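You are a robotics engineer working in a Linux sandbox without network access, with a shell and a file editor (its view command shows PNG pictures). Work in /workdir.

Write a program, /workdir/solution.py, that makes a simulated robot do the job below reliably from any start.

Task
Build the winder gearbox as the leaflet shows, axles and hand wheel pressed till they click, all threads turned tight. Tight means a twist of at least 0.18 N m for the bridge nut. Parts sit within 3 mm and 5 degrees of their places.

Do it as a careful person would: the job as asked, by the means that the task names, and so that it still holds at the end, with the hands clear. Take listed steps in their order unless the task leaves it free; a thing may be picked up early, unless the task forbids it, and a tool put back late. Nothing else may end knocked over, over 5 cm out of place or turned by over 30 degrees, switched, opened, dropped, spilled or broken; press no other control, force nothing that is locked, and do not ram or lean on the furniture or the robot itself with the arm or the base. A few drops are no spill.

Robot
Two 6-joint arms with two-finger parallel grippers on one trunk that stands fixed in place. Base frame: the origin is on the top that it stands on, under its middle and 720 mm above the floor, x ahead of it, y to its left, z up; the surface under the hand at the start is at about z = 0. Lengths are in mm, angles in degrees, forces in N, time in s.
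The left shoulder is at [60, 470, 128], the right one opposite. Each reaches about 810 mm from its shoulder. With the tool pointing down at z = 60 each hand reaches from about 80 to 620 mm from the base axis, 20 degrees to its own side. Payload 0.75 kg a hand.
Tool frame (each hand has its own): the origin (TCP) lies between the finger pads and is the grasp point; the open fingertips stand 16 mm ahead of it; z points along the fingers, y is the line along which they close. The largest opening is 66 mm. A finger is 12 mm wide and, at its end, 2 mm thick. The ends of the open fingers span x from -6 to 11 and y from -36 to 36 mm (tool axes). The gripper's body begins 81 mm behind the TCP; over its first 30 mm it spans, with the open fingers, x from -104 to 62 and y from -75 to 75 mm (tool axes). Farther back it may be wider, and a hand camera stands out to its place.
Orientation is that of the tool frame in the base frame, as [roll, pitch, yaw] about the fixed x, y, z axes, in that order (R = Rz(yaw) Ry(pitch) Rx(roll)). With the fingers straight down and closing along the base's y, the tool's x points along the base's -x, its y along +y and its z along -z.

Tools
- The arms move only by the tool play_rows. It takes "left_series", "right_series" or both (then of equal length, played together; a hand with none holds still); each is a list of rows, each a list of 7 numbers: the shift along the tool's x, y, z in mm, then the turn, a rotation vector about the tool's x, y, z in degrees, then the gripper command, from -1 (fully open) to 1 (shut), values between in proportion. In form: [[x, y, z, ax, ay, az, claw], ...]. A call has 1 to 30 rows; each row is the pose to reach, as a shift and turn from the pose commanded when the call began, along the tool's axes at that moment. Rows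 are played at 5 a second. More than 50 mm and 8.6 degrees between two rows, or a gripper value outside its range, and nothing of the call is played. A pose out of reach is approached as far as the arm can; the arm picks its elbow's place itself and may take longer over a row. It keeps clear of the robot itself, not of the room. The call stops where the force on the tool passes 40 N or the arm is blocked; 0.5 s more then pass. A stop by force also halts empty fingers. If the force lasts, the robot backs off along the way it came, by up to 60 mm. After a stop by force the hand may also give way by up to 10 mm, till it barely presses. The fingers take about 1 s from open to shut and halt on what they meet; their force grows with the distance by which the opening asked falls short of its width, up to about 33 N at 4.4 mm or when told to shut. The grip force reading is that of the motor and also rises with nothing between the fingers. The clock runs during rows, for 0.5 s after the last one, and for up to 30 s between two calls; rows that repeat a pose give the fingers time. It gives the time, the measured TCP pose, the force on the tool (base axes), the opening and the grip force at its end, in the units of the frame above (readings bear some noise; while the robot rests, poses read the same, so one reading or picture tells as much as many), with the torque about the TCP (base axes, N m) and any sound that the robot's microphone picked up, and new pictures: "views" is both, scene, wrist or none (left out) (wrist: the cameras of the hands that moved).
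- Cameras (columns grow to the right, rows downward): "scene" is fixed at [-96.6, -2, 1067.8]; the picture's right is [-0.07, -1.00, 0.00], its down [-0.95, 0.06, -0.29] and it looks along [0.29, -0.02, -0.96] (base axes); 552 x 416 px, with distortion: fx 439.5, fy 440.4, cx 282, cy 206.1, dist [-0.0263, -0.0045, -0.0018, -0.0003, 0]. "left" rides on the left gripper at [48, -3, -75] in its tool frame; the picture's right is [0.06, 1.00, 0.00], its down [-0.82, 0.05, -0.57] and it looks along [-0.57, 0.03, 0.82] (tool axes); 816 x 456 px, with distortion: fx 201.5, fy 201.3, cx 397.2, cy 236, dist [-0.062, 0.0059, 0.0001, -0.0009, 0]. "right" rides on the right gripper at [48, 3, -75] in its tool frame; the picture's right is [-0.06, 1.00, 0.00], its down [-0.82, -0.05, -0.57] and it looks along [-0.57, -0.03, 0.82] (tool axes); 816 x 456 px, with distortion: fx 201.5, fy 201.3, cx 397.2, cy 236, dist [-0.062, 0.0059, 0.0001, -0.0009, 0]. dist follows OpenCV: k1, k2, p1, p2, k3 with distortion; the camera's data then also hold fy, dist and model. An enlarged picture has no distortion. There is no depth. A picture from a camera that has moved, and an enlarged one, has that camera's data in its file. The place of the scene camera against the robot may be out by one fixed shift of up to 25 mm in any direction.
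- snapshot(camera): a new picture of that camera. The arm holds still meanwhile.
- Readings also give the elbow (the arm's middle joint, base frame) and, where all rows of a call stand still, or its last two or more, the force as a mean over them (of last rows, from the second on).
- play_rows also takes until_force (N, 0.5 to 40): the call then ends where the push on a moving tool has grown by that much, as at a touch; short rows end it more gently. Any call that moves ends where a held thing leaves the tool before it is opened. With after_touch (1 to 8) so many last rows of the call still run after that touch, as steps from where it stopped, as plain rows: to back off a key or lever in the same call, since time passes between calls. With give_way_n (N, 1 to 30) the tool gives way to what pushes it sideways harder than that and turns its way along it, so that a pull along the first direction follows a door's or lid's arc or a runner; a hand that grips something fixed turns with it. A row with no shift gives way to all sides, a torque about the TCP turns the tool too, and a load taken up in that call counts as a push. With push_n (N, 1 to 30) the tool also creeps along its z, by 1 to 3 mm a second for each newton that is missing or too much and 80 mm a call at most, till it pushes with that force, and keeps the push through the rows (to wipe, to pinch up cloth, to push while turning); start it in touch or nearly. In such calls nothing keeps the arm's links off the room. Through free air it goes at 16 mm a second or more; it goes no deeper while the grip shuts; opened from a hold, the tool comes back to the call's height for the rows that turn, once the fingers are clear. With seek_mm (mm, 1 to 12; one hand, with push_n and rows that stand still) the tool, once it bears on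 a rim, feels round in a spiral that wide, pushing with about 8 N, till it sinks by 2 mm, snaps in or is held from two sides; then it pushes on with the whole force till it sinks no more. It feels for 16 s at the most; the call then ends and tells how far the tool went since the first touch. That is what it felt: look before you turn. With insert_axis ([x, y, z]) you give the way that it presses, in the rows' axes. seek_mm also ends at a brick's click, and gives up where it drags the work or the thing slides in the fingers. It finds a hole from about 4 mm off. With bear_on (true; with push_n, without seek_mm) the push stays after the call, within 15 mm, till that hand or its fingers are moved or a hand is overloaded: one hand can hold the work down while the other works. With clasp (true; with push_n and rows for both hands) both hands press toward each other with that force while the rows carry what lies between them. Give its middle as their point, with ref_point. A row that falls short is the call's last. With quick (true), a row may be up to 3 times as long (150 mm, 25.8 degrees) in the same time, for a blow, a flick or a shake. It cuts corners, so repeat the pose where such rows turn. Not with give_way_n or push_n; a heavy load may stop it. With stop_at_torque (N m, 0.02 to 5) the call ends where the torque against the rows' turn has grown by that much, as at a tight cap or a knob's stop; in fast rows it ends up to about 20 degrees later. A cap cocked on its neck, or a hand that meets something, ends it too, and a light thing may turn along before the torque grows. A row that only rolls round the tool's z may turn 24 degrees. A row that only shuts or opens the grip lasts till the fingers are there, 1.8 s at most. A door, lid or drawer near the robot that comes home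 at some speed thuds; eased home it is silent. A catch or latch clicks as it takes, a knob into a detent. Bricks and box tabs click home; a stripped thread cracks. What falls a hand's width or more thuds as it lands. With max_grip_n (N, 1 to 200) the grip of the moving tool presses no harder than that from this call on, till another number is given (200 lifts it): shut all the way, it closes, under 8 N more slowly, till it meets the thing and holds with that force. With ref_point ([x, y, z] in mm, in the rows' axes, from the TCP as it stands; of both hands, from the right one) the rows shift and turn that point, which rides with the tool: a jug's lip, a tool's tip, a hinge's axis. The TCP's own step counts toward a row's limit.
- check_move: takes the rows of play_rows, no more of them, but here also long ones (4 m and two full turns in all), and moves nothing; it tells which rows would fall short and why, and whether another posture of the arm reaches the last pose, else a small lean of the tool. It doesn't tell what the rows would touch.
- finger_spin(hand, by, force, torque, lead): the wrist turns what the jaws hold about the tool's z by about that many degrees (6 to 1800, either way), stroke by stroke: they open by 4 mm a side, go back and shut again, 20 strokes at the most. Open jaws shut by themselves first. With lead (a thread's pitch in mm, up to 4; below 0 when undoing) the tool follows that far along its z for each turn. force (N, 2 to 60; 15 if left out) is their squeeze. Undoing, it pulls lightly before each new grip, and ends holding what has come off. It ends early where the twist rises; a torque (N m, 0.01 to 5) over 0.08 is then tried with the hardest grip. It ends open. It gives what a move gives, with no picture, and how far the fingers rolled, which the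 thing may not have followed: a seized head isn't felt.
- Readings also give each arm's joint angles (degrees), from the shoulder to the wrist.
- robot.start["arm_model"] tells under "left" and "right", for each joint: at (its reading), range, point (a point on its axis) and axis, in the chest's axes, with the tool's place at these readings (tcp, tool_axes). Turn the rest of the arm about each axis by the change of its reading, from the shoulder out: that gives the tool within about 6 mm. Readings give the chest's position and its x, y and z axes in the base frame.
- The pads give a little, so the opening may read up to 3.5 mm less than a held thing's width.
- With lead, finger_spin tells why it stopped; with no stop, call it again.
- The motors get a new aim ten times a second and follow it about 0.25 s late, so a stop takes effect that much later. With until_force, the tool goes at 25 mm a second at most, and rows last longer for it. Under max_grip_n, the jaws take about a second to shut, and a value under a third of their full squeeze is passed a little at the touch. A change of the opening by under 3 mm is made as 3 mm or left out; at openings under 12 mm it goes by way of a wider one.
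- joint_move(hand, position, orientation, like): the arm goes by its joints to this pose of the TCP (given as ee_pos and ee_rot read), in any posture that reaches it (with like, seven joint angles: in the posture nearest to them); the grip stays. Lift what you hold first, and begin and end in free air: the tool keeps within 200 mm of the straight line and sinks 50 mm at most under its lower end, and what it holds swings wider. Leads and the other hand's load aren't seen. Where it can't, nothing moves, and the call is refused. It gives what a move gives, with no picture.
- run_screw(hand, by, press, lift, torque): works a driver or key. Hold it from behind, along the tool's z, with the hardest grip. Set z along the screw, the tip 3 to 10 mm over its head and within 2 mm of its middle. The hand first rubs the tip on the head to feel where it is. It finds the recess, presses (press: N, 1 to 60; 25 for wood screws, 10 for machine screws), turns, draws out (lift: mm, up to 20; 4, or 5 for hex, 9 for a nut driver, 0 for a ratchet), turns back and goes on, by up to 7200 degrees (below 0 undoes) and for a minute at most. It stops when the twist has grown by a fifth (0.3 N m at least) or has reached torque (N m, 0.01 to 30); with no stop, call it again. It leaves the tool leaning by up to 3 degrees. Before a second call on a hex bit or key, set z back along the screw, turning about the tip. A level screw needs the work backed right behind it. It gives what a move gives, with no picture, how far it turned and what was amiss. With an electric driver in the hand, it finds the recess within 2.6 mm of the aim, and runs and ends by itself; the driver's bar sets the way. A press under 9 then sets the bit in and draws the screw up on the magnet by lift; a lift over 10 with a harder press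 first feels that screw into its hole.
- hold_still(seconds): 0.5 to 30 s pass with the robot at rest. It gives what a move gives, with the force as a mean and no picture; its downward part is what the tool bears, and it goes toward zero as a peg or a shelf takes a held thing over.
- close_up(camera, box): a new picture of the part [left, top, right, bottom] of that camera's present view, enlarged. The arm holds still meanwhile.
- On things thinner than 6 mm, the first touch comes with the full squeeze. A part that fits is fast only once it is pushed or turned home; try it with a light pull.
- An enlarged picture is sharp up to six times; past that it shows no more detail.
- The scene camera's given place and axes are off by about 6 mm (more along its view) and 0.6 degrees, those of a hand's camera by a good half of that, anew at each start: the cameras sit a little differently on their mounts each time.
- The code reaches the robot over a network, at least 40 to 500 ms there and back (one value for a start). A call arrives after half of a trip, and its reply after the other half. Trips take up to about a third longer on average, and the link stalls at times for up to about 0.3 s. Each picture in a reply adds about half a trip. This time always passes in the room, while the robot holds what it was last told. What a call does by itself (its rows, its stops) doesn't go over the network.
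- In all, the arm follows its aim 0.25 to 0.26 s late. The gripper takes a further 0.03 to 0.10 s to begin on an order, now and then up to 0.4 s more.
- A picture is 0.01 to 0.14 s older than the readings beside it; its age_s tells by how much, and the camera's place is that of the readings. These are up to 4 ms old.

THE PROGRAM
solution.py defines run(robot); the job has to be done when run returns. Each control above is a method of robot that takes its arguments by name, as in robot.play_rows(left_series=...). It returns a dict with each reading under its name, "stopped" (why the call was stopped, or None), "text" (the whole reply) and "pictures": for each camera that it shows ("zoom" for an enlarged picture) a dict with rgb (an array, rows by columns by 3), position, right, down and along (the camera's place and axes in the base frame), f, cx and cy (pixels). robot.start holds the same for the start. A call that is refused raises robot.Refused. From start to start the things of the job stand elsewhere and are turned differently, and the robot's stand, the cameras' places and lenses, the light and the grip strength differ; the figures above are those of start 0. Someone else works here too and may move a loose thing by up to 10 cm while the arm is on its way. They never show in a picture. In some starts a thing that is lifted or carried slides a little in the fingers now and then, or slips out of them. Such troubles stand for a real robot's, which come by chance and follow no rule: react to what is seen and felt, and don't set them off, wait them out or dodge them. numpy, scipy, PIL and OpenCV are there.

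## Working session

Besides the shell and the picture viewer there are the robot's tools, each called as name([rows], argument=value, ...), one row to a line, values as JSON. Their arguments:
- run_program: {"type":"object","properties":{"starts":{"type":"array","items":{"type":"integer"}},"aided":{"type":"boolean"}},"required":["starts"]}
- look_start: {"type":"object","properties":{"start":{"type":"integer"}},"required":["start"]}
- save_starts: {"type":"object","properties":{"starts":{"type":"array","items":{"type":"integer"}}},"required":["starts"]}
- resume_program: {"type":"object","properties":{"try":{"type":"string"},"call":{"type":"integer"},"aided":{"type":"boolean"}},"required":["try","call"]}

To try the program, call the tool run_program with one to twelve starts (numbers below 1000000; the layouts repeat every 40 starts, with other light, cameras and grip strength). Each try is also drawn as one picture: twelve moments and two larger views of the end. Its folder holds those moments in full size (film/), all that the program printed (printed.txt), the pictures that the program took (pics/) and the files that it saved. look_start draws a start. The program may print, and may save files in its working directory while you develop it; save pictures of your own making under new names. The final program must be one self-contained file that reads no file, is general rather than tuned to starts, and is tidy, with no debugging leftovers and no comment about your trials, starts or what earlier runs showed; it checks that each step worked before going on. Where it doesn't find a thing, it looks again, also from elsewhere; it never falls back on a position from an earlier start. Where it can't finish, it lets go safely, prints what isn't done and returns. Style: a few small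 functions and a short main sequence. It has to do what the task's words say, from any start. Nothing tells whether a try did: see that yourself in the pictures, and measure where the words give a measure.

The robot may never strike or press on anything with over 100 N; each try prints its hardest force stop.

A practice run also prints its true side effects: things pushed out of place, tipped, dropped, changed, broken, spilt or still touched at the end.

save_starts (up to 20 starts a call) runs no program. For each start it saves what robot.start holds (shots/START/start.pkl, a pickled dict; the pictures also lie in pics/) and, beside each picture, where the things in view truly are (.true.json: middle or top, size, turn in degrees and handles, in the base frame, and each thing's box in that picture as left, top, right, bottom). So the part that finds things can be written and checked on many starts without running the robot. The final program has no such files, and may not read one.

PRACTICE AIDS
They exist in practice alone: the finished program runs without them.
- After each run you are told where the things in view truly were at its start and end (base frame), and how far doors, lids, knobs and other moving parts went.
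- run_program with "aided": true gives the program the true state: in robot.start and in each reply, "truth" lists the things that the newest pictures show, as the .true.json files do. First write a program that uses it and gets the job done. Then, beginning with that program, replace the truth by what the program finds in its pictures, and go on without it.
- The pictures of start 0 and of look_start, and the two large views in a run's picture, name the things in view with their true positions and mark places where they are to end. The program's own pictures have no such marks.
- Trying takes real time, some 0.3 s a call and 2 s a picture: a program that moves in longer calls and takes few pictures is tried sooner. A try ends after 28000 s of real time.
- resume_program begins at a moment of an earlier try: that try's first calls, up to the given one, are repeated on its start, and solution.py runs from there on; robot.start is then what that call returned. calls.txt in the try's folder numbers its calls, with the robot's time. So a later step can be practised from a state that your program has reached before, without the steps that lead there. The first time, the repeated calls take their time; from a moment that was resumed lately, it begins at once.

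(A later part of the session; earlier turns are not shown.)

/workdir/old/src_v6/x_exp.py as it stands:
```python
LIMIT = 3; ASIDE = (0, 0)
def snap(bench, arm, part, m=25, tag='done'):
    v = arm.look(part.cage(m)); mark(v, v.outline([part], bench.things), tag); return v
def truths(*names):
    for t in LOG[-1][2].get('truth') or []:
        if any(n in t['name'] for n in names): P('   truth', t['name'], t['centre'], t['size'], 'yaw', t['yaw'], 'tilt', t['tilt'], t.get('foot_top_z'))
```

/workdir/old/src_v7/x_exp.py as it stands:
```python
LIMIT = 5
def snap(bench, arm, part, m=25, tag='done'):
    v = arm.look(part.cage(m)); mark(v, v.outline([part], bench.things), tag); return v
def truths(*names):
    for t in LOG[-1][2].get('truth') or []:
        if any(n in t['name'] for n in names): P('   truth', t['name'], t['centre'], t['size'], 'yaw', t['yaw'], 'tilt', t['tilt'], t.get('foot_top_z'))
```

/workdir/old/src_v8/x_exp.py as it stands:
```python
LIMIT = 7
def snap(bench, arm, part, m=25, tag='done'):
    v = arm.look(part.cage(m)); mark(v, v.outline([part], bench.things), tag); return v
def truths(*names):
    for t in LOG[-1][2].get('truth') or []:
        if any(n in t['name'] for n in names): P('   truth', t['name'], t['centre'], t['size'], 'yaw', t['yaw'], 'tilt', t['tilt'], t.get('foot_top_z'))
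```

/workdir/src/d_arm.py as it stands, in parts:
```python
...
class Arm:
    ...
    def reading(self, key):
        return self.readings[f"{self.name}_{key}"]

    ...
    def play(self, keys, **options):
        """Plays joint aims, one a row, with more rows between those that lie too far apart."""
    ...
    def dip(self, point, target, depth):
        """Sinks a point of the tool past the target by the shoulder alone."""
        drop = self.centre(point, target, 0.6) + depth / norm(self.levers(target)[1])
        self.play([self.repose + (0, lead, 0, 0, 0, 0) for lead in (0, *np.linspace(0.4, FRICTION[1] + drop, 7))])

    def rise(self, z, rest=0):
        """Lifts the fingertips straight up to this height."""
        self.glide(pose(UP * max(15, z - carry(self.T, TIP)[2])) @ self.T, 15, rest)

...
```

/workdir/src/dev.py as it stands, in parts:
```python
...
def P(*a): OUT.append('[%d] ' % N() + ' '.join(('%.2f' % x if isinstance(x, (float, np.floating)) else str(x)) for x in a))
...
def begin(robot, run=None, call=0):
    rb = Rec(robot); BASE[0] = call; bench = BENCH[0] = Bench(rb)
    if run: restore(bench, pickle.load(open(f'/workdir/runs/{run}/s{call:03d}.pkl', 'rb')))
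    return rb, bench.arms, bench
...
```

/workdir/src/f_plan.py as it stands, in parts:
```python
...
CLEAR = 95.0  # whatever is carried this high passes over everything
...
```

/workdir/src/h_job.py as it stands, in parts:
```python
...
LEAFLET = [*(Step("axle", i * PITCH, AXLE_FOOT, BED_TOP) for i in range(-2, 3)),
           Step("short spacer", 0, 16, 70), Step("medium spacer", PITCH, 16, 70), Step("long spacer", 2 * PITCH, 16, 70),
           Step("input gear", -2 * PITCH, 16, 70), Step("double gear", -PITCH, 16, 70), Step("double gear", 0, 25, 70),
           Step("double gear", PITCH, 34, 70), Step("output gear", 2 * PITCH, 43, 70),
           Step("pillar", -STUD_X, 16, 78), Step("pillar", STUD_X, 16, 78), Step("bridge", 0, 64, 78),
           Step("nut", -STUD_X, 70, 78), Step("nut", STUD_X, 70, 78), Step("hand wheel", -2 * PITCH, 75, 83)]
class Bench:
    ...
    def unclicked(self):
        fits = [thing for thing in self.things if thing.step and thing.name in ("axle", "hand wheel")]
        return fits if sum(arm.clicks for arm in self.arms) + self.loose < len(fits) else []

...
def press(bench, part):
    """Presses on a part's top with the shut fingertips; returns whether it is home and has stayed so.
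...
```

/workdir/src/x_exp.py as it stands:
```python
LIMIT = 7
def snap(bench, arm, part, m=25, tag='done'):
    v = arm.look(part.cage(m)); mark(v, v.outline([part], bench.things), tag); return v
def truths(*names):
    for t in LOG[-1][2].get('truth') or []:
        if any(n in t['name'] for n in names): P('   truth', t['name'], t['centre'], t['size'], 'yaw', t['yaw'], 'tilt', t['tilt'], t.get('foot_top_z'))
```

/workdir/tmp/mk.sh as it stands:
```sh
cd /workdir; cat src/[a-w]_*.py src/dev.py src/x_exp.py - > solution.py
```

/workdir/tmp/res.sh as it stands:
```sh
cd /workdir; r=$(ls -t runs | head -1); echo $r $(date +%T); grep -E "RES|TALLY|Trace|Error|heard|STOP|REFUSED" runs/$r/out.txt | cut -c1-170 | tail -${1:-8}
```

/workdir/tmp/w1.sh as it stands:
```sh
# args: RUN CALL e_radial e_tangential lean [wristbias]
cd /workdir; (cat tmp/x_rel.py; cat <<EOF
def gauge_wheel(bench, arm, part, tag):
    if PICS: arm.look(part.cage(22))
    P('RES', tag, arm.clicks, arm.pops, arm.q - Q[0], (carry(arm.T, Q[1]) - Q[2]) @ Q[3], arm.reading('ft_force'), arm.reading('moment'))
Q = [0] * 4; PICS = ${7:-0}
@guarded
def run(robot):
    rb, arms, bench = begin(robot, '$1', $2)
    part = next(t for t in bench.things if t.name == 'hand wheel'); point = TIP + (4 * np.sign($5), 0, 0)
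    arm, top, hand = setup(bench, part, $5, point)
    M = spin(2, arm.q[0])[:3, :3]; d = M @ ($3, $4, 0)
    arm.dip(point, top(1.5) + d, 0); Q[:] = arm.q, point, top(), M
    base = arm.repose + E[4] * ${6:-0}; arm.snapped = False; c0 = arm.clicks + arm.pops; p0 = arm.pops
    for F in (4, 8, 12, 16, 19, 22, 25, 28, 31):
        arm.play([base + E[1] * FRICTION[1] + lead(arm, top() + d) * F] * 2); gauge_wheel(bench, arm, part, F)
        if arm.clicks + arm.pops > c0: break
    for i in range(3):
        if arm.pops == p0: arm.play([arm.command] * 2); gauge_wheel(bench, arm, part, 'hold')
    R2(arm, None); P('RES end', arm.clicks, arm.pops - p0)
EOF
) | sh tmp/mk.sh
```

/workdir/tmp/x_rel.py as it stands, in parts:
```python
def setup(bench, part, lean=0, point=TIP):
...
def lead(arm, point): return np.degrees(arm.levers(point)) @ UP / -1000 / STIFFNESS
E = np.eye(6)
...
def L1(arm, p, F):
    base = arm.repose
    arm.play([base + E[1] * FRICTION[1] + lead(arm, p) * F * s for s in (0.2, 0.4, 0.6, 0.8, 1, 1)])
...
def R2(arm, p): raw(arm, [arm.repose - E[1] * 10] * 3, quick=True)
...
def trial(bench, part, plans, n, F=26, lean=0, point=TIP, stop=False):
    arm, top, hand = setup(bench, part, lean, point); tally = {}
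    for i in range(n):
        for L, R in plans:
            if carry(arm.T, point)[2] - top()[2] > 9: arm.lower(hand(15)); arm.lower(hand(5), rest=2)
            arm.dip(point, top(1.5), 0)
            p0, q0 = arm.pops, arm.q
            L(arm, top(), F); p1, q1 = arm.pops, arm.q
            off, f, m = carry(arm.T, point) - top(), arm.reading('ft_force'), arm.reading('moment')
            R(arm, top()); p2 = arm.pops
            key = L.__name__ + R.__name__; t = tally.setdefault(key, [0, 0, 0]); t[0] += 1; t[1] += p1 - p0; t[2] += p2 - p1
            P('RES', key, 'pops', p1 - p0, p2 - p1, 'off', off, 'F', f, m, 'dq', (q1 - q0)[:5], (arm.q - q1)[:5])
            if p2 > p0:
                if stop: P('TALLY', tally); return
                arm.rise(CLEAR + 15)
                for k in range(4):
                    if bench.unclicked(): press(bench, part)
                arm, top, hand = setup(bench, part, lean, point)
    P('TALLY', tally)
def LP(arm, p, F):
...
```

```bash
cd /workdir && sh tmp/res.sh 12; sh tmp/w1.sh 056_start11 781 -2.5 0 3
```

```text
064_start11 00:10:46
[793] RES 8 4 2 [ 0.02  0.14  0.09  0.   -0.13  0.01] [ 2.15 -0.04  0.68] [-1.3, 3.1, 8.2] [-0.04, -0.03, -0.03]
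[794] RES 12 4 2 [ 0.01  0.31 -0.17 -0.    0.26  0.02] [ 1.94 -0.1   0.66] [-0.3, 3.2, 11.2] [-0.02, 0.16, -0.02]
[795] RES 16 4 2 [ 0.02  0.34 -0.2  -0.    0.26  0.03] [ 2.07 -0.06  0.56] [-0.1, 1.2, 14.8] [-0.07, 0.0, 0.02]
[796] RES 19 4 2 [-0.01  0.32 -0.15 -0.    0.14 -0.11] [ 2.31 -0.3   0.47] [-0.1, 0.0, 19.0] [-0.01, 0.01, 0.08]
[797] RES 22 4 2 [-0.01  0.33 -0.14 -0.    0.12 -0.11] [ 2.31 -0.3   0.37] [-0.9, 0.5, 21.2] [-0.13, 0.06, 0.0]
[798] heard: snap
[798] RES 25 5 2 [ 0.07  0.44 -0.18 -0.11  0.14  0.01] [ 2.35  0.01 -0.32] [2.3, -1.7, 24.2] [-0.13, 0.05, 0.06]
[799] RES hold 5 2 [ 0.08  0.42 -0.15 -0.11  0.13  0.02] [ 2.26  0.06 -0.32] [0.9, -2.2, 23.1] [-0.06, 0.0, 0.04]
[800] RES hold 5 2 [ 0.08  0.42 -0.15 -0.11  0.13  0.02] [ 2.26  0.06 -0.32] [0.5, -2.1, 23.1] [-0.04, 0.04, 0.03]
[801] RES hold 5 2 [ 0.08  0.42 -0.15 -0.11  0.13  0.02] [ 2.26  0.06 -0.32] [2.0, -1.6, 23.8] [0.01, 0.02, 0.04]
[802] heard: pop
[802] RES end 4 1
```

resume_program(try="056_start11", call=781)

```text
start 11: the program ran to its end; ended at 1916 s after 13 calls; force stops 0; side effects: none; picture: runs/065_start11/film.png
truly, at the start (base frame, mm): gearbox bed middle [259.0, 16.0, 39.0], turned -95.0 degrees; short spacer middle [131.0, 115.0, 4.0], turned 46.0 degrees; medium spacer middle [124.0, 254.0, 9.0], turned -97.0 degrees; long spacer middle [166.0, 318.0, 13.0], turned -7.0 degrees; input gear middle [272.0, -182.0, 34.0], turned 105.0 degrees; double gear middle [193.0, -171.0, 9.0], turned -115.0 degrees; double gear middle [292.0, -497.0, 9.0], turned 39.0 degrees; double gear middle [98.0, -216.0, 9.0], turned -129.0 degrees; output gear middle [368.0, -351.0, 10.0], turned -104.0 degrees; pillar middle [224.0, 257.0, 24.0], turned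 -29.0 degrees; pillar middle [176.0, 257.0, 24.0], turned 68.0 degrees; gearbox bridge middle [355.0, -43.0, 15.0], turned -97.0 degrees; gear axle middle [348.0, 328.0, 38.0], turned -71.0 degrees; gear axle middle [360.0, 292.0, 38.0], turned -71.0 degrees; gear axle middle [373.0, 256.0, 38.0], turned -71.0 degrees; gear axle middle [385.0, 220.0, 38.0], turned -71.0 degrees
truly, at the end (base frame, mm): gearbox bed middle [259.0, 14.0, 39.0], turned -95.0 degrees; input gear middle [265.0, 87.0, 50.0], turned 117.0 degrees; double gear middle [262.0, 51.0, 25.0], turned -95.0 degrees; double gear middle [256.0, -22.0, 42.0], turned 101.0 degrees; double gear middle [259.0, 14.0, 33.0], turned -126.0 degrees; output gear middle [253.0, -58.0, 53.0], turned -132.0 degrees; pillar middle [249.0, -100.0, 40.0], turned -44.0 degrees; gearbox bridge middle [259.0, 15.0, 67.0], turned -95.0 degrees; gear axle middle [259.0, 14.0, 38.0], turned 26.0 degrees; gear axle middle [262.0, 50.0, 38.0], turned 18.0 degrees; bridge nut middle [249.0, -100.0, 77.0], turned -28.0 degrees; bridge nut middle [269.0, 129.0, 77.0], turned -171.0 degrees; hand wheel middle [265.0, 87.0, 83.0], turned -133.0 degrees; bridge rest middle [355.0, -43.0, 6.0], turned -97.0 degrees; axle holder middle [376.0, 254.0, 12.0], turned -72.0 degrees; leaflet middle [539.0, 75.0, 133.0], turned -90.0 degrees
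```

```bash
cd /workdir && sh tmp/res.sh 12; sh tmp/w1.sh 056_start11 781 0 2.5 3
```

```text
065_start11 00:12:04
[789] heard: pop
[789] RES 4 3 3 [ 0.    0.11 -0.17 -0.    0.35  0.02] [-4.16  0.08  0.92] [-3.9, 7.0, 2.3] [-0.15, 0.03, 0.01]
[790] RES 8 3 3 [ 0.    0.14 -0.19 -0.    0.15  0.01] [-3.3   0.12  0.83] [2.6, -3.3, 10.6] [0.09, 0.08, -0.03]
[791] RES 12 3 3 [-0.05  0.2  -0.27  0.1   0.36 -0.06] [-3.72  0.09  0.71] [-1.9, 4.8, 12.1] [-0.16, 0.09, -0.03]
[792] RES 16 3 3 [-0.05  0.26 -0.31  0.1   0.35 -0.06] [-3.5   0.08  0.51] [-0.7, 0.5, 16.9] [-0.04, 0.04, 0.04]
[793] heard: snap
[793] RES 19 4 3 [ 0.    0.38 -0.28 -0.    0.2   0.01] [-3.13  0.11 -0.58] [-1.4, 1.3, 19.3] [-0.01, 0.02, 0.08]
[794] RES end 4 1
```

resume_program(try="056_start11", call=781)

```text
start 11: the program ran to its end; ended at 1922 s after 17 calls; force stops 0; side effects: none; picture: runs/066_start11/film.png
truly, at the start (base frame, mm): gearbox bed middle [259.0, 16.0, 39.0], turned -95.0 degrees; short spacer middle [131.0, 115.0, 4.0], turned 46.0 degrees; medium spacer middle [124.0, 254.0, 9.0], turned -97.0 degrees; long spacer middle [166.0, 318.0, 13.0], turned -7.0 degrees; input gear middle [272.0, -182.0, 34.0], turned 105.0 degrees; double gear middle [193.0, -171.0, 9.0], turned -115.0 degrees; double gear middle [292.0, -497.0, 9.0], turned 39.0 degrees; double gear middle [98.0, -216.0, 9.0], turned -129.0 degrees; output gear middle [368.0, -351.0, 10.0], turned -104.0 degrees; pillar middle [224.0, 257.0, 24.0], turned -29.0 degrees; pillar middle [176.0, 257.0, 24.0], turned 68.0 degrees; gearbox bridge middle [355.0, -43.0, 15.0], turned -97.0 degrees; gear axle middle [348.0, 328.0, 38.0], turned -71.0 degrees; gear axle middle [360.0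, 292.0, 38.0], turned -71.0 degrees; gear axle middle [373.0, 256.0, 38.0], turned -71.0 degrees; gear axle middle [385.0, 220.0, 38.0], turned -71.0 degrees
truly, at the end (base frame, mm): gearbox bed middle [259.0, 14.0, 39.0], turned -95.0 degrees; input gear middle [265.0, 87.0, 50.0], turned 117.0 degrees; double gear middle [262.0, 51.0, 25.0], turned -95.0 degrees; double gear middle [256.0, -22.0, 42.0], turned 101.0 degrees; double gear middle [259.0, 14.0, 33.0], turned -126.0 degrees; output gear middle [253.0, -58.0, 53.0], turned -132.0 degrees; pillar middle [249.0, -100.0, 40.0], turned -44.0 degrees; gearbox bridge middle [259.0, 15.0, 67.0], turned -95.0 degrees; gear axle middle [259.0, 14.0, 38.0], turned 26.0 degrees; gear axle middle [262.0, 50.0, 38.0], turned 18.0 degrees; bridge nut middle [249.0, -100.0, 77.0], turned -28.0 degrees; bridge nut middle [269.0, 129.0, 77.0], turned -171.0 degrees; hand wheel middle [265.0, 87.0, 83.0], turned -133.0 degrees; bridge rest middle [355.0, -43.0, 6.0], turned -97.0 degrees; axle holder middle [376.0, 254.0, 12.0], turned -72.0 degrees; leaflet middle [539.0, 75.0, 133.0], turned -90.0 degrees
```

```bash
cd /workdir && sh tmp/res.sh 12; sh tmp/w1.sh 056_start11 781 0 -2.5 3
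```

```text
066_start11 00:13:52
[789] RES 4 4 2 [ 0.01  0.01 -0.    0.   -0.01  0.01] [-0.69  2.54  0.89] [-2.6, 6.0, 2.9] [-0.13, 0.04, -0.05]
[790] RES 8 4 2 [ 0.    0.03 -0.02 -0.    0.09  0.01] [-0.99  2.46  0.88] [-1.4, 3.7, 7.8] [-0.07, -0.13, -0.02]
[791] RES 12 4 2 [ 0.02  0.06 -0.06 -0.11  0.1  -0.04] [-0.85  2.24  0.79] [-1.2, 3.2, 11.8] [-0.04, -0.09, 0.06]
[792] RES 16 4 2 [ 0.03  0.07 -0.07 -0.11  0.1  -0.03] [-0.81  2.33  0.79] [-0.7, 2.2, 16.6] [0.09, 0.11, -0.04]
[793] RES 19 4 2 [ 0.04  0.11 -0.07 -0.11  0.06 -0.03] [-0.67  2.38  0.49] [-0.6, 3.2, 19.8] [-0.06, -0.02, 0.01]
[794] heard: snap
[794] RES 22 5 2 [ 0.05  0.23 -0.09 -0.1   0.06 -0.02] [-0.65  2.47 -0.31] [1.0, 1.5, 21.0] [0.02, 0.16, -0.04]
[795] RES hold 5 2 [ 0.05  0.23 -0.09 -0.1   0.06 -0.02] [-0.65  2.47 -0.31] [0.0, 1.4, 21.3] [-0.05, 0.12, -0.04]
[796] RES hold 5 2 [ 0.04  0.24 -0.12 -0.11  0.07 -0.02] [-0.56  2.42 -0.31] [0.4, 2.4, 20.6] [-0.04, 0.12, -0.03]
[797] RES hold 5 2 [ 0.04  0.24 -0.12 -0.11  0.07 -0.02] [-0.56  2.42 -0.31] [0.2, 1.9, 21.5] [-0.11, 0.08, -0.07]
[798] heard: pop
[798] RES end 4 1
```

resume_program(try="056_start11", call=781)

```text
start 11: the program ran to its end; ended at 1923 s after 18 calls; force stops 0; side effects: none; picture: runs/067_start11/film.png
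truly, at the start (base frame, mm): gearbox bed middle [259.0, 16.0, 39.0], turned -95.0 degrees; short spacer middle [131.0, 115.0, 4.0], turned 46.0 degrees; medium spacer middle [124.0, 254.0, 9.0], turned -97.0 degrees; long spacer middle [166.0, 318.0, 13.0], turned -7.0 degrees; input gear middle [272.0, -182.0, 34.0], turned 105.0 degrees; double gear middle [193.0, -171.0, 9.0], turned -115.0 degrees; double gear middle [292.0, -497.0, 9.0], turned 39.0 degrees; double gear middle [98.0, -216.0, 9.0], turned -129.0 degrees; output gear middle [368.0, -351.0, 10.0], turned -104.0 degrees; pillar middle [224.0, 257.0, 24.0], turned -29.0 degrees; pillar middle [176.0, 257.0, 24.0], turned 68.0 degrees; gearbox bridge middle [355.0, -43.0, 15.0], turned -97.0 degrees; gear axle middle [348.0, 328.0, 38.0], turned -71.0 degrees; gear axle middle [360.0, 292.0, 38.0], turned -71.0 degrees; gear axle middle [373.0, 256.0, 38.0], turned -71.0 degrees; gear axle middle [385.0, 220.0, 38.0], turned -71.0 degrees
truly, at the end (base frame, mm): gearbox bed middle [259.0, 14.0, 39.0], turned -95.0 degrees; input gear middle [265.0, 87.0, 50.0], turned 116.0 degrees; double gear middle [262.0, 51.0, 25.0], turned -95.0 degrees; double gear middle [256.0, -22.0, 42.0], turned 101.0 degrees; double gear middle [259.0, 14.0, 33.0], turned -126.0 degrees; output gear middle [253.0, -58.0, 53.0], turned -132.0 degrees; pillar middle [249.0, -100.0, 40.0], turned -44.0 degrees; gearbox bridge middle [259.0, 15.0, 67.0], turned -95.0 degrees; gear axle middle [259.0, 14.0, 38.0], turned 26.0 degrees; gear axle middle [262.0, 50.0, 38.0], turned 18.0 degrees; bridge nut middle [249.0, -100.0, 77.0], turned -28.0 degrees; bridge nut middle [269.0, 129.0, 77.0], turned -171.0 degrees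; hand wheel middle [265.0, 87.0, 83.0], turned -134.0 degrees; bridge rest middle [355.0, -43.0, 6.0], turned -97.0 degrees; axle holder middle [376.0, 254.0, 12.0], turned -72.0 degrees; leaflet middle [539.0, 75.0, 133.0], turned -90.0 degrees
```

```bash
cd /workdir && sh tmp/res.sh 12
```

```text
067_start11 00:15:36
[790] RES 4 4 2 [-0.02  0.21  0.06  0.1  -0.07 -0.05] [ 0.98 -2.46  1.06] [1.8, -1.1, 4.0] [0.06, 0.11, -0.08]
[791] RES 8 4 2 [-0.03  0.2   0.13  0.1  -0.13 -0.06] [ 0.85 -2.5   0.76] [-0.2, 0.5, 7.3] [0.04, 0.04, -0.01]
[792] RES 12 4 2 [-0.07  0.23  0.11  0.21 -0.13 -0.13] [ 0.97 -2.45  0.65] [-1.7, 4.6, 10.6] [-0.02, 0.18, -0.1]
[793] RES 16 4 2 [-0.07  0.36 -0.09  0.21  0.13 -0.12] [ 0.92 -2.46  0.64] [-2.7, 4.4, 14.2] [-0.11, -0.05, 0.01]
[794] RES 19 4 2 [-0.07  0.5  -0.27  0.2   0.38 -0.11] [ 0.86 -2.47  0.53] [-2.3, 4.4, 16.4] [-0.17, 0.09, 0.02]
[795] heard: snap
[795] RES 22 5 2 [-0.08  0.54 -0.22  0.2   0.19 -0.13] [ 1.29 -2.56 -0.07] [0.6, -4.1, 22.0] [0.02, 0.14, -0.03]
[796] RES hold 5 2 [-0.06  0.52 -0.16  0.2   0.14 -0.01] [ 1.16 -2.36 -0.27] [-0.8, -0.9, 20.9] [-0.1, 0.17, 0.01]
[797] RES hold 5 2 [-0.1   0.53 -0.16  0.31  0.14 -0.09] [ 1.15 -2.35 -0.28] [0.6, -1.0, 21.3] [-0.06, 0.18, 0.02]
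[798] RES hold 5 2 [-0.1   0.53 -0.16  0.31  0.14 -0.09] [ 1.15 -2.35 -0.28] [-0.7, -0.9, 20.8] [0.01, 0.13, 0.05]
[799] heard: pop
[799] RES end 4 1
```

```bash
cd /workdir && cat >> tmp/x_rel.py <<'EOF'
BASEQ = [0, 0]
def L2(arm, p, F):
    BASEQ[:] = arm.repose, F + 3
    arm.play([BASEQ[0] + lead(arm, p) * (F + 3) * s for s in (0.2, 0.4, 0.6, 0.8, 1, 1)])
def R4(arm, p):
    base, l = arm.repose, lead(arm, p)
    arm.play([base + l * F for F in (20, 14, 8, 2, -3)] + [base - 3 * l - E[1] * s for s in (0.6, 1.2, 2)])
def R6(arm, p):
    base, l = arm.repose, lead(arm, p)
    arm.play([base - 10 * l, base - 10 * l - E[1] * 2])
def R7(arm, p):
    base, l = arm.repose, lead(arm, p)
    arm.play([base + l * F for F in (20, 14, 8, 4, 4, 4)])
    base = arm.repose; P('  mid', arm.pops, arm.reading('ft_force'))
    arm.play([base + l * F for F in (2, 0)] + [base - E[1] * s for s in (0.6, 1.2, 2)])
EOF
python3 - <<'EOF'
s=open('/workdir/tmp/x_rel.py').read()
s=s.replace("""                arm.rise(CLEAR + 15)
                for k in range(4):
                    if bench.unclicked(): press(bench, part)
                arm, top, hand = setup(bench, part, lean, point)
""","""                arm.dip(point, top(2), 0); L2(arm, top(), 18); R2(arm, None)
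                if bench.unclicked():
                    arm.rise(CLEAR + 15)
                    for k in range(4):
                        if bench.unclicked(): press(bench, part)
                    arm, top, hand = setup(bench, part, lean, point)
""")
open('/workdir/tmp/x_rel.py','w').write(s)
EOF
(cat tmp/x_rel.py; cat <<'EOF'
@guarded
def run(robot):
    rb, arms, bench = begin(robot, '052_start11', 217)
    part = next(t for t in bench.things if t.step == LEAFLET[0])
    trial(bench, part, [(L2, R4), (L2, R6), (L1, R4), (L2, R7)], 8)
EOF
) | sh tmp/mk.sh
```

```text
(no output)
```

resume_program(try="052_start11", call=217)

```text
start 11: the program ran to its end; ended at 1176 s after 354 calls; force stops 0; side effects: none; picture: runs/068_start11/film.png
truly, at the start (base frame, mm): gearbox bed middle [259.0, 16.0, 39.0], turned -95.0 degrees; short spacer middle [131.0, 115.0, 4.0], turned 46.0 degrees; medium spacer middle [124.0, 254.0, 9.0], turned -97.0 degrees; long spacer middle [166.0, 318.0, 13.0], turned -7.0 degrees; input gear middle [272.0, -182.0, 34.0], turned 105.0 degrees; double gear middle [193.0, -171.0, 9.0], turned -115.0 degrees; double gear middle [292.0, -497.0, 9.0], turned 39.0 degrees; double gear middle [98.0, -216.0, 9.0], turned -129.0 degrees; output gear middle [368.0, -351.0, 10.0], turned -104.0 degrees; pillar middle [224.0, 257.0, 24.0], turned -29.0 degrees; pillar middle [176.0, 257.0, 24.0], turned 68.0 degrees; gearbox bridge middle [355.0, -43.0, 15.0], turned -97.0 degrees; gear axle middle [348.0, 328.0, 38.0], turned -71.0 degrees; gear axle middle [360.0, 292.0, 38.0], turned -71.0 degrees; gear axle middle [373.0, 256.0, 38.0], turned -71.0 degrees; gear axle middle [385.0, 220.0, 38.0],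 turned -71.0 degrees
truly, at the end (base frame, mm): gearbox bed middle [259.0, 16.0, 39.0], turned -95.0 degrees; short spacer middle [131.0, 115.0, 4.0], turned 46.0 degrees; medium spacer middle [124.0, 254.0, 9.0], turned -97.0 degrees; long spacer middle [166.0, 318.0, 13.0], turned -7.0 degrees; input gear middle [272.0, -182.0, 34.0], turned 105.0 degrees; double gear middle [193.0, -171.0, 9.0], turned -115.0 degrees; double gear middle [292.0, -497.0, 9.0], turned 39.0 degrees; double gear middle [98.0, -216.0, 9.0], turned -129.0 degrees; output gear middle [368.0, -351.0, 10.0], turned -104.0 degrees; pillar middle [224.0, 257.0, 24.0], turned -29.0 degrees; pillar middle [176.0, 257.0, 24.0], turned 68.0 degrees; gearbox bridge middle [355.0, -43.0, 15.0], turned -97.0 degrees; gear axle middle [253.0, -56.0, 38.0], turned -90.0 degrees; gear axle middle [256.0, -20.0, 38.0], turned -73.0 degrees; gear axle middle [259.0, 16.0, 38.0], turned 26.0 degrees; gear axle middle [261.0, 53.0, 38.0], turned 18.0 degrees
```

```bash
cd /workdir; grep -E "RES|TALLY|Trace|Error" runs/068_start11/out.txt | cut -c1-200
```

```text
[226] RES L2R4 pops 0 1 off [-0.03  0.87  0.36] F [1.3, -2.6, 22.2] [-0.17, -0.01, -0.02] dq [-0.04  0.    0.23  0.1  -0.13] [ 0.02 -1.94 -0.04  0.01  0.17]
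[250] RES L2R6 pops 0 0 off [0.71 0.54 0.1 ] F [-2.1, 1.2, 21.0] [-0.24, -0.08, 0.04] dq [ 0.    0.19  0.42  0.11 -0.1 ] [ 0.02 -2.36 -0.46 -0.12  0.32]
[263] RES L1R4 pops 0 0 off [ 0.9  -0.15  0.17] F [1.7, -3.3, 29.9] [0.02, 0.05, 0.12] dq [ 0.01  0.18 -0.07 -0.   -0.01] [ 0.04 -1.78  0.05  0.01  0.22]
[269] RES L2R7 pops 0 1 off [0.06 0.65 0.17] F [-1.1, 1.5, 22.3] [-0.25, -0.09, 0.12] dq [-0.05  0.08  0.14  0.1  -0.02] [ 0.05 -1.41  0.   -0.2   0.1 ]
[285] RES L2R4 pops 0 1 off [-0.31  0.26  0.26] F [-0.9, 0.5, 24.9] [-0.09, 0.1, 0.07] dq [-0.03  0.36 -0.01  0.09  0.26] [ 0.07 -1.88  0.02 -0.08  0.06]
[296] RES L2R6 pops 0 0 off [ 0.17  0.75 -0.07] F [1.7, -3.3, 27.7] [0.03, 0.12, 0.02] dq [-0.05  0.18  0.16  0.21 -0.03] [ 0.05 -2.42 -0.65 -0.19  0.27]
[309] RES L1R4 pops 0 0 off [-0.28  0.33  0.34] F [1.4, -3.6, 27.3] [0.02, 0.01, 0.1] dq [ 0.01  0.13  0.1  -0.   -0.13] [ 0.07 -1.61 -0.29  0.01  0.29]
[315] RES L2R7 pops 0 0 off [-0.06  2.23  0.12] F [0.5, -1.5, 23.3] [-0.28, -0.11, 0.12] dq [-0.02  0.02  0.23  0.1  -0.14] [ 0.02 -1.11  0.02 -0.    0.19]
[321] RES L2R4 pops 0 1 off [0.01 0.06 0.23] F [-0.1, -1.4, 26.9] [0.03, 0.19, 0.11] dq [-0.01  0.05  0.15  0.   -0.1 ] [ 0.02 -1.66 -0.04  0.    0.09]
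[331] RES L2R6 pops 0 0 off [ 0.19 -0.02  0.22] F [1.3, -2.3, 27.0] [-0.16, -0.06, 0.1] dq [ 0.   -0.01  0.13  0.11 -0.11] [ 0.02 -2.4  -0.45 -0.1   0.26]
[340] RES L1R4 pops 0 1 off [ 1.73 -1.04  0.27] F [-0.7, 0.6, 25.2] [-0.16, -0.04, 0.04] dq [-0.    0.36 -0.05  0.11 -0.01] [ 0.04 -1.22 -0.27 -0.    0.19]
[357] RES L2R7 pops 0 1 off [0.47 0.59 0.35] F [0.2, -0.5, 26.9] [-0.14, -0.04, 0.04] dq [-0.02 -0.05  0.24  0.11 -0.19] [ 0.02 -1.09  0.07  0.01 -0.18]
[374] RES L2R4 pops 0 0 off [0.19 1.07 0.26] F [-0.3, 0.5, 24.5] [-0.22, -0.06, 0.03] dq [-0.04 -0.03  0.2   0.1  -0.16] [ 0.03 -1.84  0.1   0.01 -0.06]
[380] RES L2R6 pops 0 0 off [0.16 0.46 0.17] F [1.5, -4.0, 25.7] [-0.13, -0.03, 0.03] dq [-0.01 -0.03  0.25  0.11 -0.22] [-0.01 -2.66  0.39 -0.   -0.31]
[387] RES L1R4 pops 0 0 off [0.68 0.28 0.32] F [4.1, -6.9, 28.0] [0.03, 0.18, -0.01] dq [ 0.01  0.21  0.14  0.11 -0.16] [ 0.02 -1.65  0.1  -0.11  0.15]
[401] RES L2R7 pops 0 1 off [-0.49  0.86  0.33] F [3.7, -6.5, 24.1] [0.0, 0.07, 0.05] dq [-0.01 -0.03  0.57  0.11 -0.23] [-0.02 -1.58  0.24  0.11 -0.17]
[411] RES L2R4 pops 0 0 off [ 0.77 -0.81  0.14] F [2.0, -2.4, 26.7] [0.02, 0.16, 0.02] dq [-0.06  0.11  0.21  0.1  -0.22] [ 0.06 -1.56  0.03  0.    0.13]
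[417] RES L2R6 pops 0 0 off [0.92 1.63 0.38] F [0.9, -1.8, 27.8] [0.0, 0.07, 0.1] dq [ 0.01 -0.   -0.01  0.11  0.02] [-0.03 -2.35 -0.24  0.   -0.11]
[423] RES L1R4 pops 0 0 off [0.15 0.53 0.38] F [1.9, -3.9, 29.7] [0.07, 0.08, 0.11] dq [-0.04  0.07  0.04  0.1  -0.01] [ 0.03 -1.53 -0.05  0.01  0.37]
[437] RES L2R7 pops 0 1 off [-0.66  1.43  0.03] F [0.3, 0.6, 25.3] [-0.22, -0.05, 0.01] dq [ 0.01  0.03  0.16  0.11 -0.19] [ 0.04 -1.09 -0.01  0.01  0.1 ]
[453] RES L2R4 pops 0 0 off [0.51 0.25 0.27] F [-2.1, 3.3, 24.8] [-0.08, -0.01, 0.07] dq [-0.02  0.01  0.34  0.11 -0.24] [ 0.05 -1.64  0.14  0.1   0.  ]
[460] RES L2R6 pops 0 0 off [0.84 1.27 0.22] F [3.1, -7.0, 28.9] [0.01, 0.14, 0.04] dq [ 0.04  0.02  0.34  0.12 -0.36] [-0.25 -2.34 -0.09 -0.   -0.05]
[465] RES L1R4 pops 0 1 off [ 1.11 -0.76  0.18] F [3.8, -5.3, 30.6] [0.12, 0.15, 0.01] dq [-0.02  0.05 -0.03  0.1  -0.11] [-0.   -1.32 -0.12  0.1   0.24]
[479] RES L2R7 pops 0 1 off [-0.69  0.78  0.32] F [-1.3, 2.1, 24.7] [-0.17, -0.02, 0.14] dq [-0.04  0.09  0.05  0.1   0.06] [-0.02 -1.11  0.08  0.1   0.13]
[493] RES L2R4 pops 0 1 off [0.43 0.6  0.16] F [2.4, -4.6, 25.7] [-0.17, -0.06, 0.09] dq [ 0.02 -0.    0.29  0.11 -0.19] [ 0.03 -1.58  0.15 -0.    0.13]
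[504] RES L2R6 pops 0 0 off [-0.35  1.26  0.17] F [4.0, -5.8, 27.4] [-0.03, 0.09, 0.01] dq [-0.03  0.02  0.43  0.11 -0.34] [ 0.06 -2.42 -0.08  0.   -0.21]
[512] RES L1R4 pops 0 0 off [0.16 0.53 0.18] F [0.8, 0.1, 27.7] [0.01, 0.08, 0.04] dq [-0.02  0.15 -0.01  0.1  -0.04] [-0.02 -1.58  0.    0.01 -0.02]
[519] RES L2R7 pops 0 1 off [-0.35  1.57  0.11] F [-3.9, 7.7, 23.1] [-0.22, -0.11, 0.1] dq [-0.03  0.16  0.15  0.1   0.09] [ 0.03 -1.34  0.15 -0.   -0.11]
[533] RES L2R4 pops 0 1 off [0.26 0.87 0.26] F [0.7, -3.1, 27.7] [-0.04, 0.02, 0.14] dq [-0.04  0.01  0.33  0.11 -0.44] [ 0.07 -1.85  0.17 -0.1  -0.22]
[544] RES L2R6 pops 0 0 off [ 1.24 -0.02  0.22] F [3.4, -7.0, 30.6] [0.09, 0.09, 0.08] dq [-0.01 -0.11  0.21  0.11 -0.39] [ 0.03 -2.48  0.11 -0.1  -0.13]
[557] RES L1R4 pops 0 0 off [0.01 1.38 0.42] F [1.6, -3.1, 27.8] [-0.12, 0.21, 0.0] dq [-0.   -0.    0.29  0.11 -0.38] [-0.   -2.1   0.2  -0.1  -0.51]
[571] RES L2R7 pops 0 0 off [1.39 1.97 0.25] F [-2.3, 2.1, 22.9] [-0.25, -0.08, 0.09] dq [ 0.   -0.05  0.5   0.11 -0.24] [ 0.02 -1.34  0.2  -0.   -0.17]
[571] TALLY {'L2R4': [8, 0, 5], 'L2R6': [8, 0, 0], 'L1R4': [8, 0, 2], 'L2R7': [8, 0, 6]}
```

```bash
cd /workdir; ls; wc -l src/*.py; cat tmp/x_rel.py
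```

```text
old
pics
runs
shots
solution.py
src
start0
tmp
  118 src/a_math.py
  167 src/b_shapes.py
  153 src/c_vision.py
  224 src/d_arm.py
   78 src/dev.py
   86 src/e_cal.py
  108 src/f_plan.py
  204 src/g_find.py
  465 src/h_job.py
    6 src/x_exp.py
 1609 total
def setup(bench, part, lean=0, point=TIP):
    top = lambda above=0: carry(part.T, UP * (part.shape.height + above))
    _, yaw, arm = min(((*stance(bench, arm, top(), Grip(0, 0), lean, ALL_ROUND, part), arm) for arm in bench.arms), key=first)
    hand = lambda above: downward(top(above), yaw, lean) @ pose(-point)
    bench.make_way(arm); arm.opening = 0; arm.astray = True
    arm.travel(hand(35), rest=4)
    see_bed(bench, arm.look(carry(bench.bed.T, grid(42, 84) + (part.at[0, 3], 0, 40))))
    arm.lower(hand(20)); arm.lower(hand(5), rest=2)
    return arm, top, hand
def lead(arm, point): return np.degrees(arm.levers(point)) @ UP / -1000 / STIFFNESS
E = np.eye(6)
def L0(arm, p, F): arm.snapped = False; arm.click(p, F)
def L1(arm, p, F):
    base = arm.repose
    arm.play([base + E[1] * FRICTION[1] + lead(arm, p) * F * s for s in (0.2, 0.4, 0.6, 0.8, 1, 1)])
def R0(arm, p): arm.ease(p)
def R1(arm, p): arm.play([arm.repose - E[1] * 2] * 3)
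def raw(arm, aims, **o):
    origin = inv(tool_at(arm.command, arm.side))
    rows = [[*untwist(origin @ tool_at(q, arm.side)).tolist(), 1 - arm.opening / 33] for q in aims]
    arm.call('play_rows', **{arm.name + '_series': rows}, views='none', **o); arm.command = aims[-1]
def R2(arm, p): raw(arm, [arm.repose - E[1] * 10] * 3, quick=True)
def R3(arm, p):
    start, end = arm.command[1] - 2 * FRICTION[1], arm.repose[1] - FRICTION[1] - 1
    arm.play([arm.bear(arm.repose - E[4] * 0.25, p, s, -FRICTION[1])[0] for s in np.linspace(start, end, 8)])
def trial(bench, part, plans, n, F=26, lean=0, point=TIP, stop=False):
    arm, top, hand = setup(bench, part, lean, point); tally = {}
    for i in range(n):
        for L, R in plans:
            if carry(arm.T, point)[2] - top()[2] > 9: arm.lower(hand(15)); arm.lower(hand(5), rest=2)
            arm.dip(point, top(1.5), 0)
            p0, q0 = arm.pops, arm.q
            L(arm, top(), F); p1, q1 = arm.pops, arm.q
            off, f, m = carry(arm.T, point) - top(), arm.reading('ft_force'), arm.reading('moment')
            R(arm, top()); p2 = arm.pops
            key = L.__name__ + R.__name__; t = tally.setdefault(key, [0, 0, 0]); t[0] += 1; t[1] += p1 - p0; t[2] += p2 - p1
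            P('RES', key, 'pops', p1 - p0, p2 - p1, 'off', off, 'F', f, m, 'dq', (q1 - q0)[:5], (arm.q - q1)[:5])
            if p2 > p0:
                if stop: P('TALLY', tally); return
                arm.dip(point, top(2), 0); L2(arm, top(), 18); R2(arm, None)
                if bench.unclicked():
                    arm.rise(CLEAR + 15)
                    for k in range(4):
                        if bench.unclicked(): press(bench, part)
                    arm, top, hand = setup(bench, part, lean, point)
    P('TALLY', tally)
def LP(arm, p, F):
    base = arm.repose
    raw(arm, [base + E[1] * FRICTION[1] + lead(arm, p) * F * s for s in (0.5, 1, 1, 1)] + [base - E[1] * 10] * 3, quick=True)
def RP(arm, p): pass
def gauge_wheel(bench, arm, part):
    bridge = next(t for t in bench.things if t.name == 'bridge')
    view = arm.look(part.cage(22))
    B = bridge.T
    B = pose(best_guess(bench, view, bridge, grid(4, 0.5))[1][:3, 3] - B[:3, 3]) @ B
    group = [Thing(t.name, B @ inv(bridge.T) @ t.T) for t in (bridge,)]
    W = Thing(part.name, B @ inv(bridge.T) @ part.T)
    B2, s1 = _fit(view, B, view.outline(group, [W] + [t for t in bench.things if t.name == 'nut']), np.array([2, 2, 0.01, 0.01, 0.01, 0.5]), (1.5, 1, 0.6, 0.4))
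    W2, s2 = _fit(view, W.T, view.outline([W]), np.array([2, 2, 0.01, 0.01, 0.01, 0.01]), (2, 1.5, 1, 0.6, 0.4))
    mark(view, np.vstack([view.outline([Thing('bridge', B2)], [W]), view.outline([Thing(part.name, W2)])]), 'g')
    return carry(inv(B2), W2[:3, 3])[:2] - (-2 * PITCH, 0), carry(inv(B2), carry(arm.T, TIP + (4, 0, 0)))[:2] - (-2 * PITCH, 0), round(s1, 2), round(s2, 2)
BASEQ = [0, 0]
def L2(arm, p, F):
    BASEQ[:] = arm.repose, F + 3
    arm.play([BASEQ[0] + lead(arm, p) * (F + 3) * s for s in (0.2, 0.4, 0.6, 0.8, 1, 1)])
def R4(arm, p):
    base, l = arm.repose, lead(arm, p)
    arm.play([base + l * F for F in (20, 14, 8, 2, -3)] + [base - 3 * l - E[1] * s for s in (0.6, 1.2, 2)])
def R6(arm, p):
    base, l = arm.repose, lead(arm, p)
    arm.play([base - 10 * l, base - 10 * l - E[1] * 2])
def R7(arm, p):
    base, l = arm.repose, lead(arm, p)
    arm.play([base + l * F for F in (20, 14, 8, 4, 4, 4)])
    base = arm.repose; P('  mid', arm.pops, arm.reading('ft_force'))
    arm.play([base + l * F for F in (2, 0)] + [base - E[1] * s for s in (0.6, 1.2, 2)])
```

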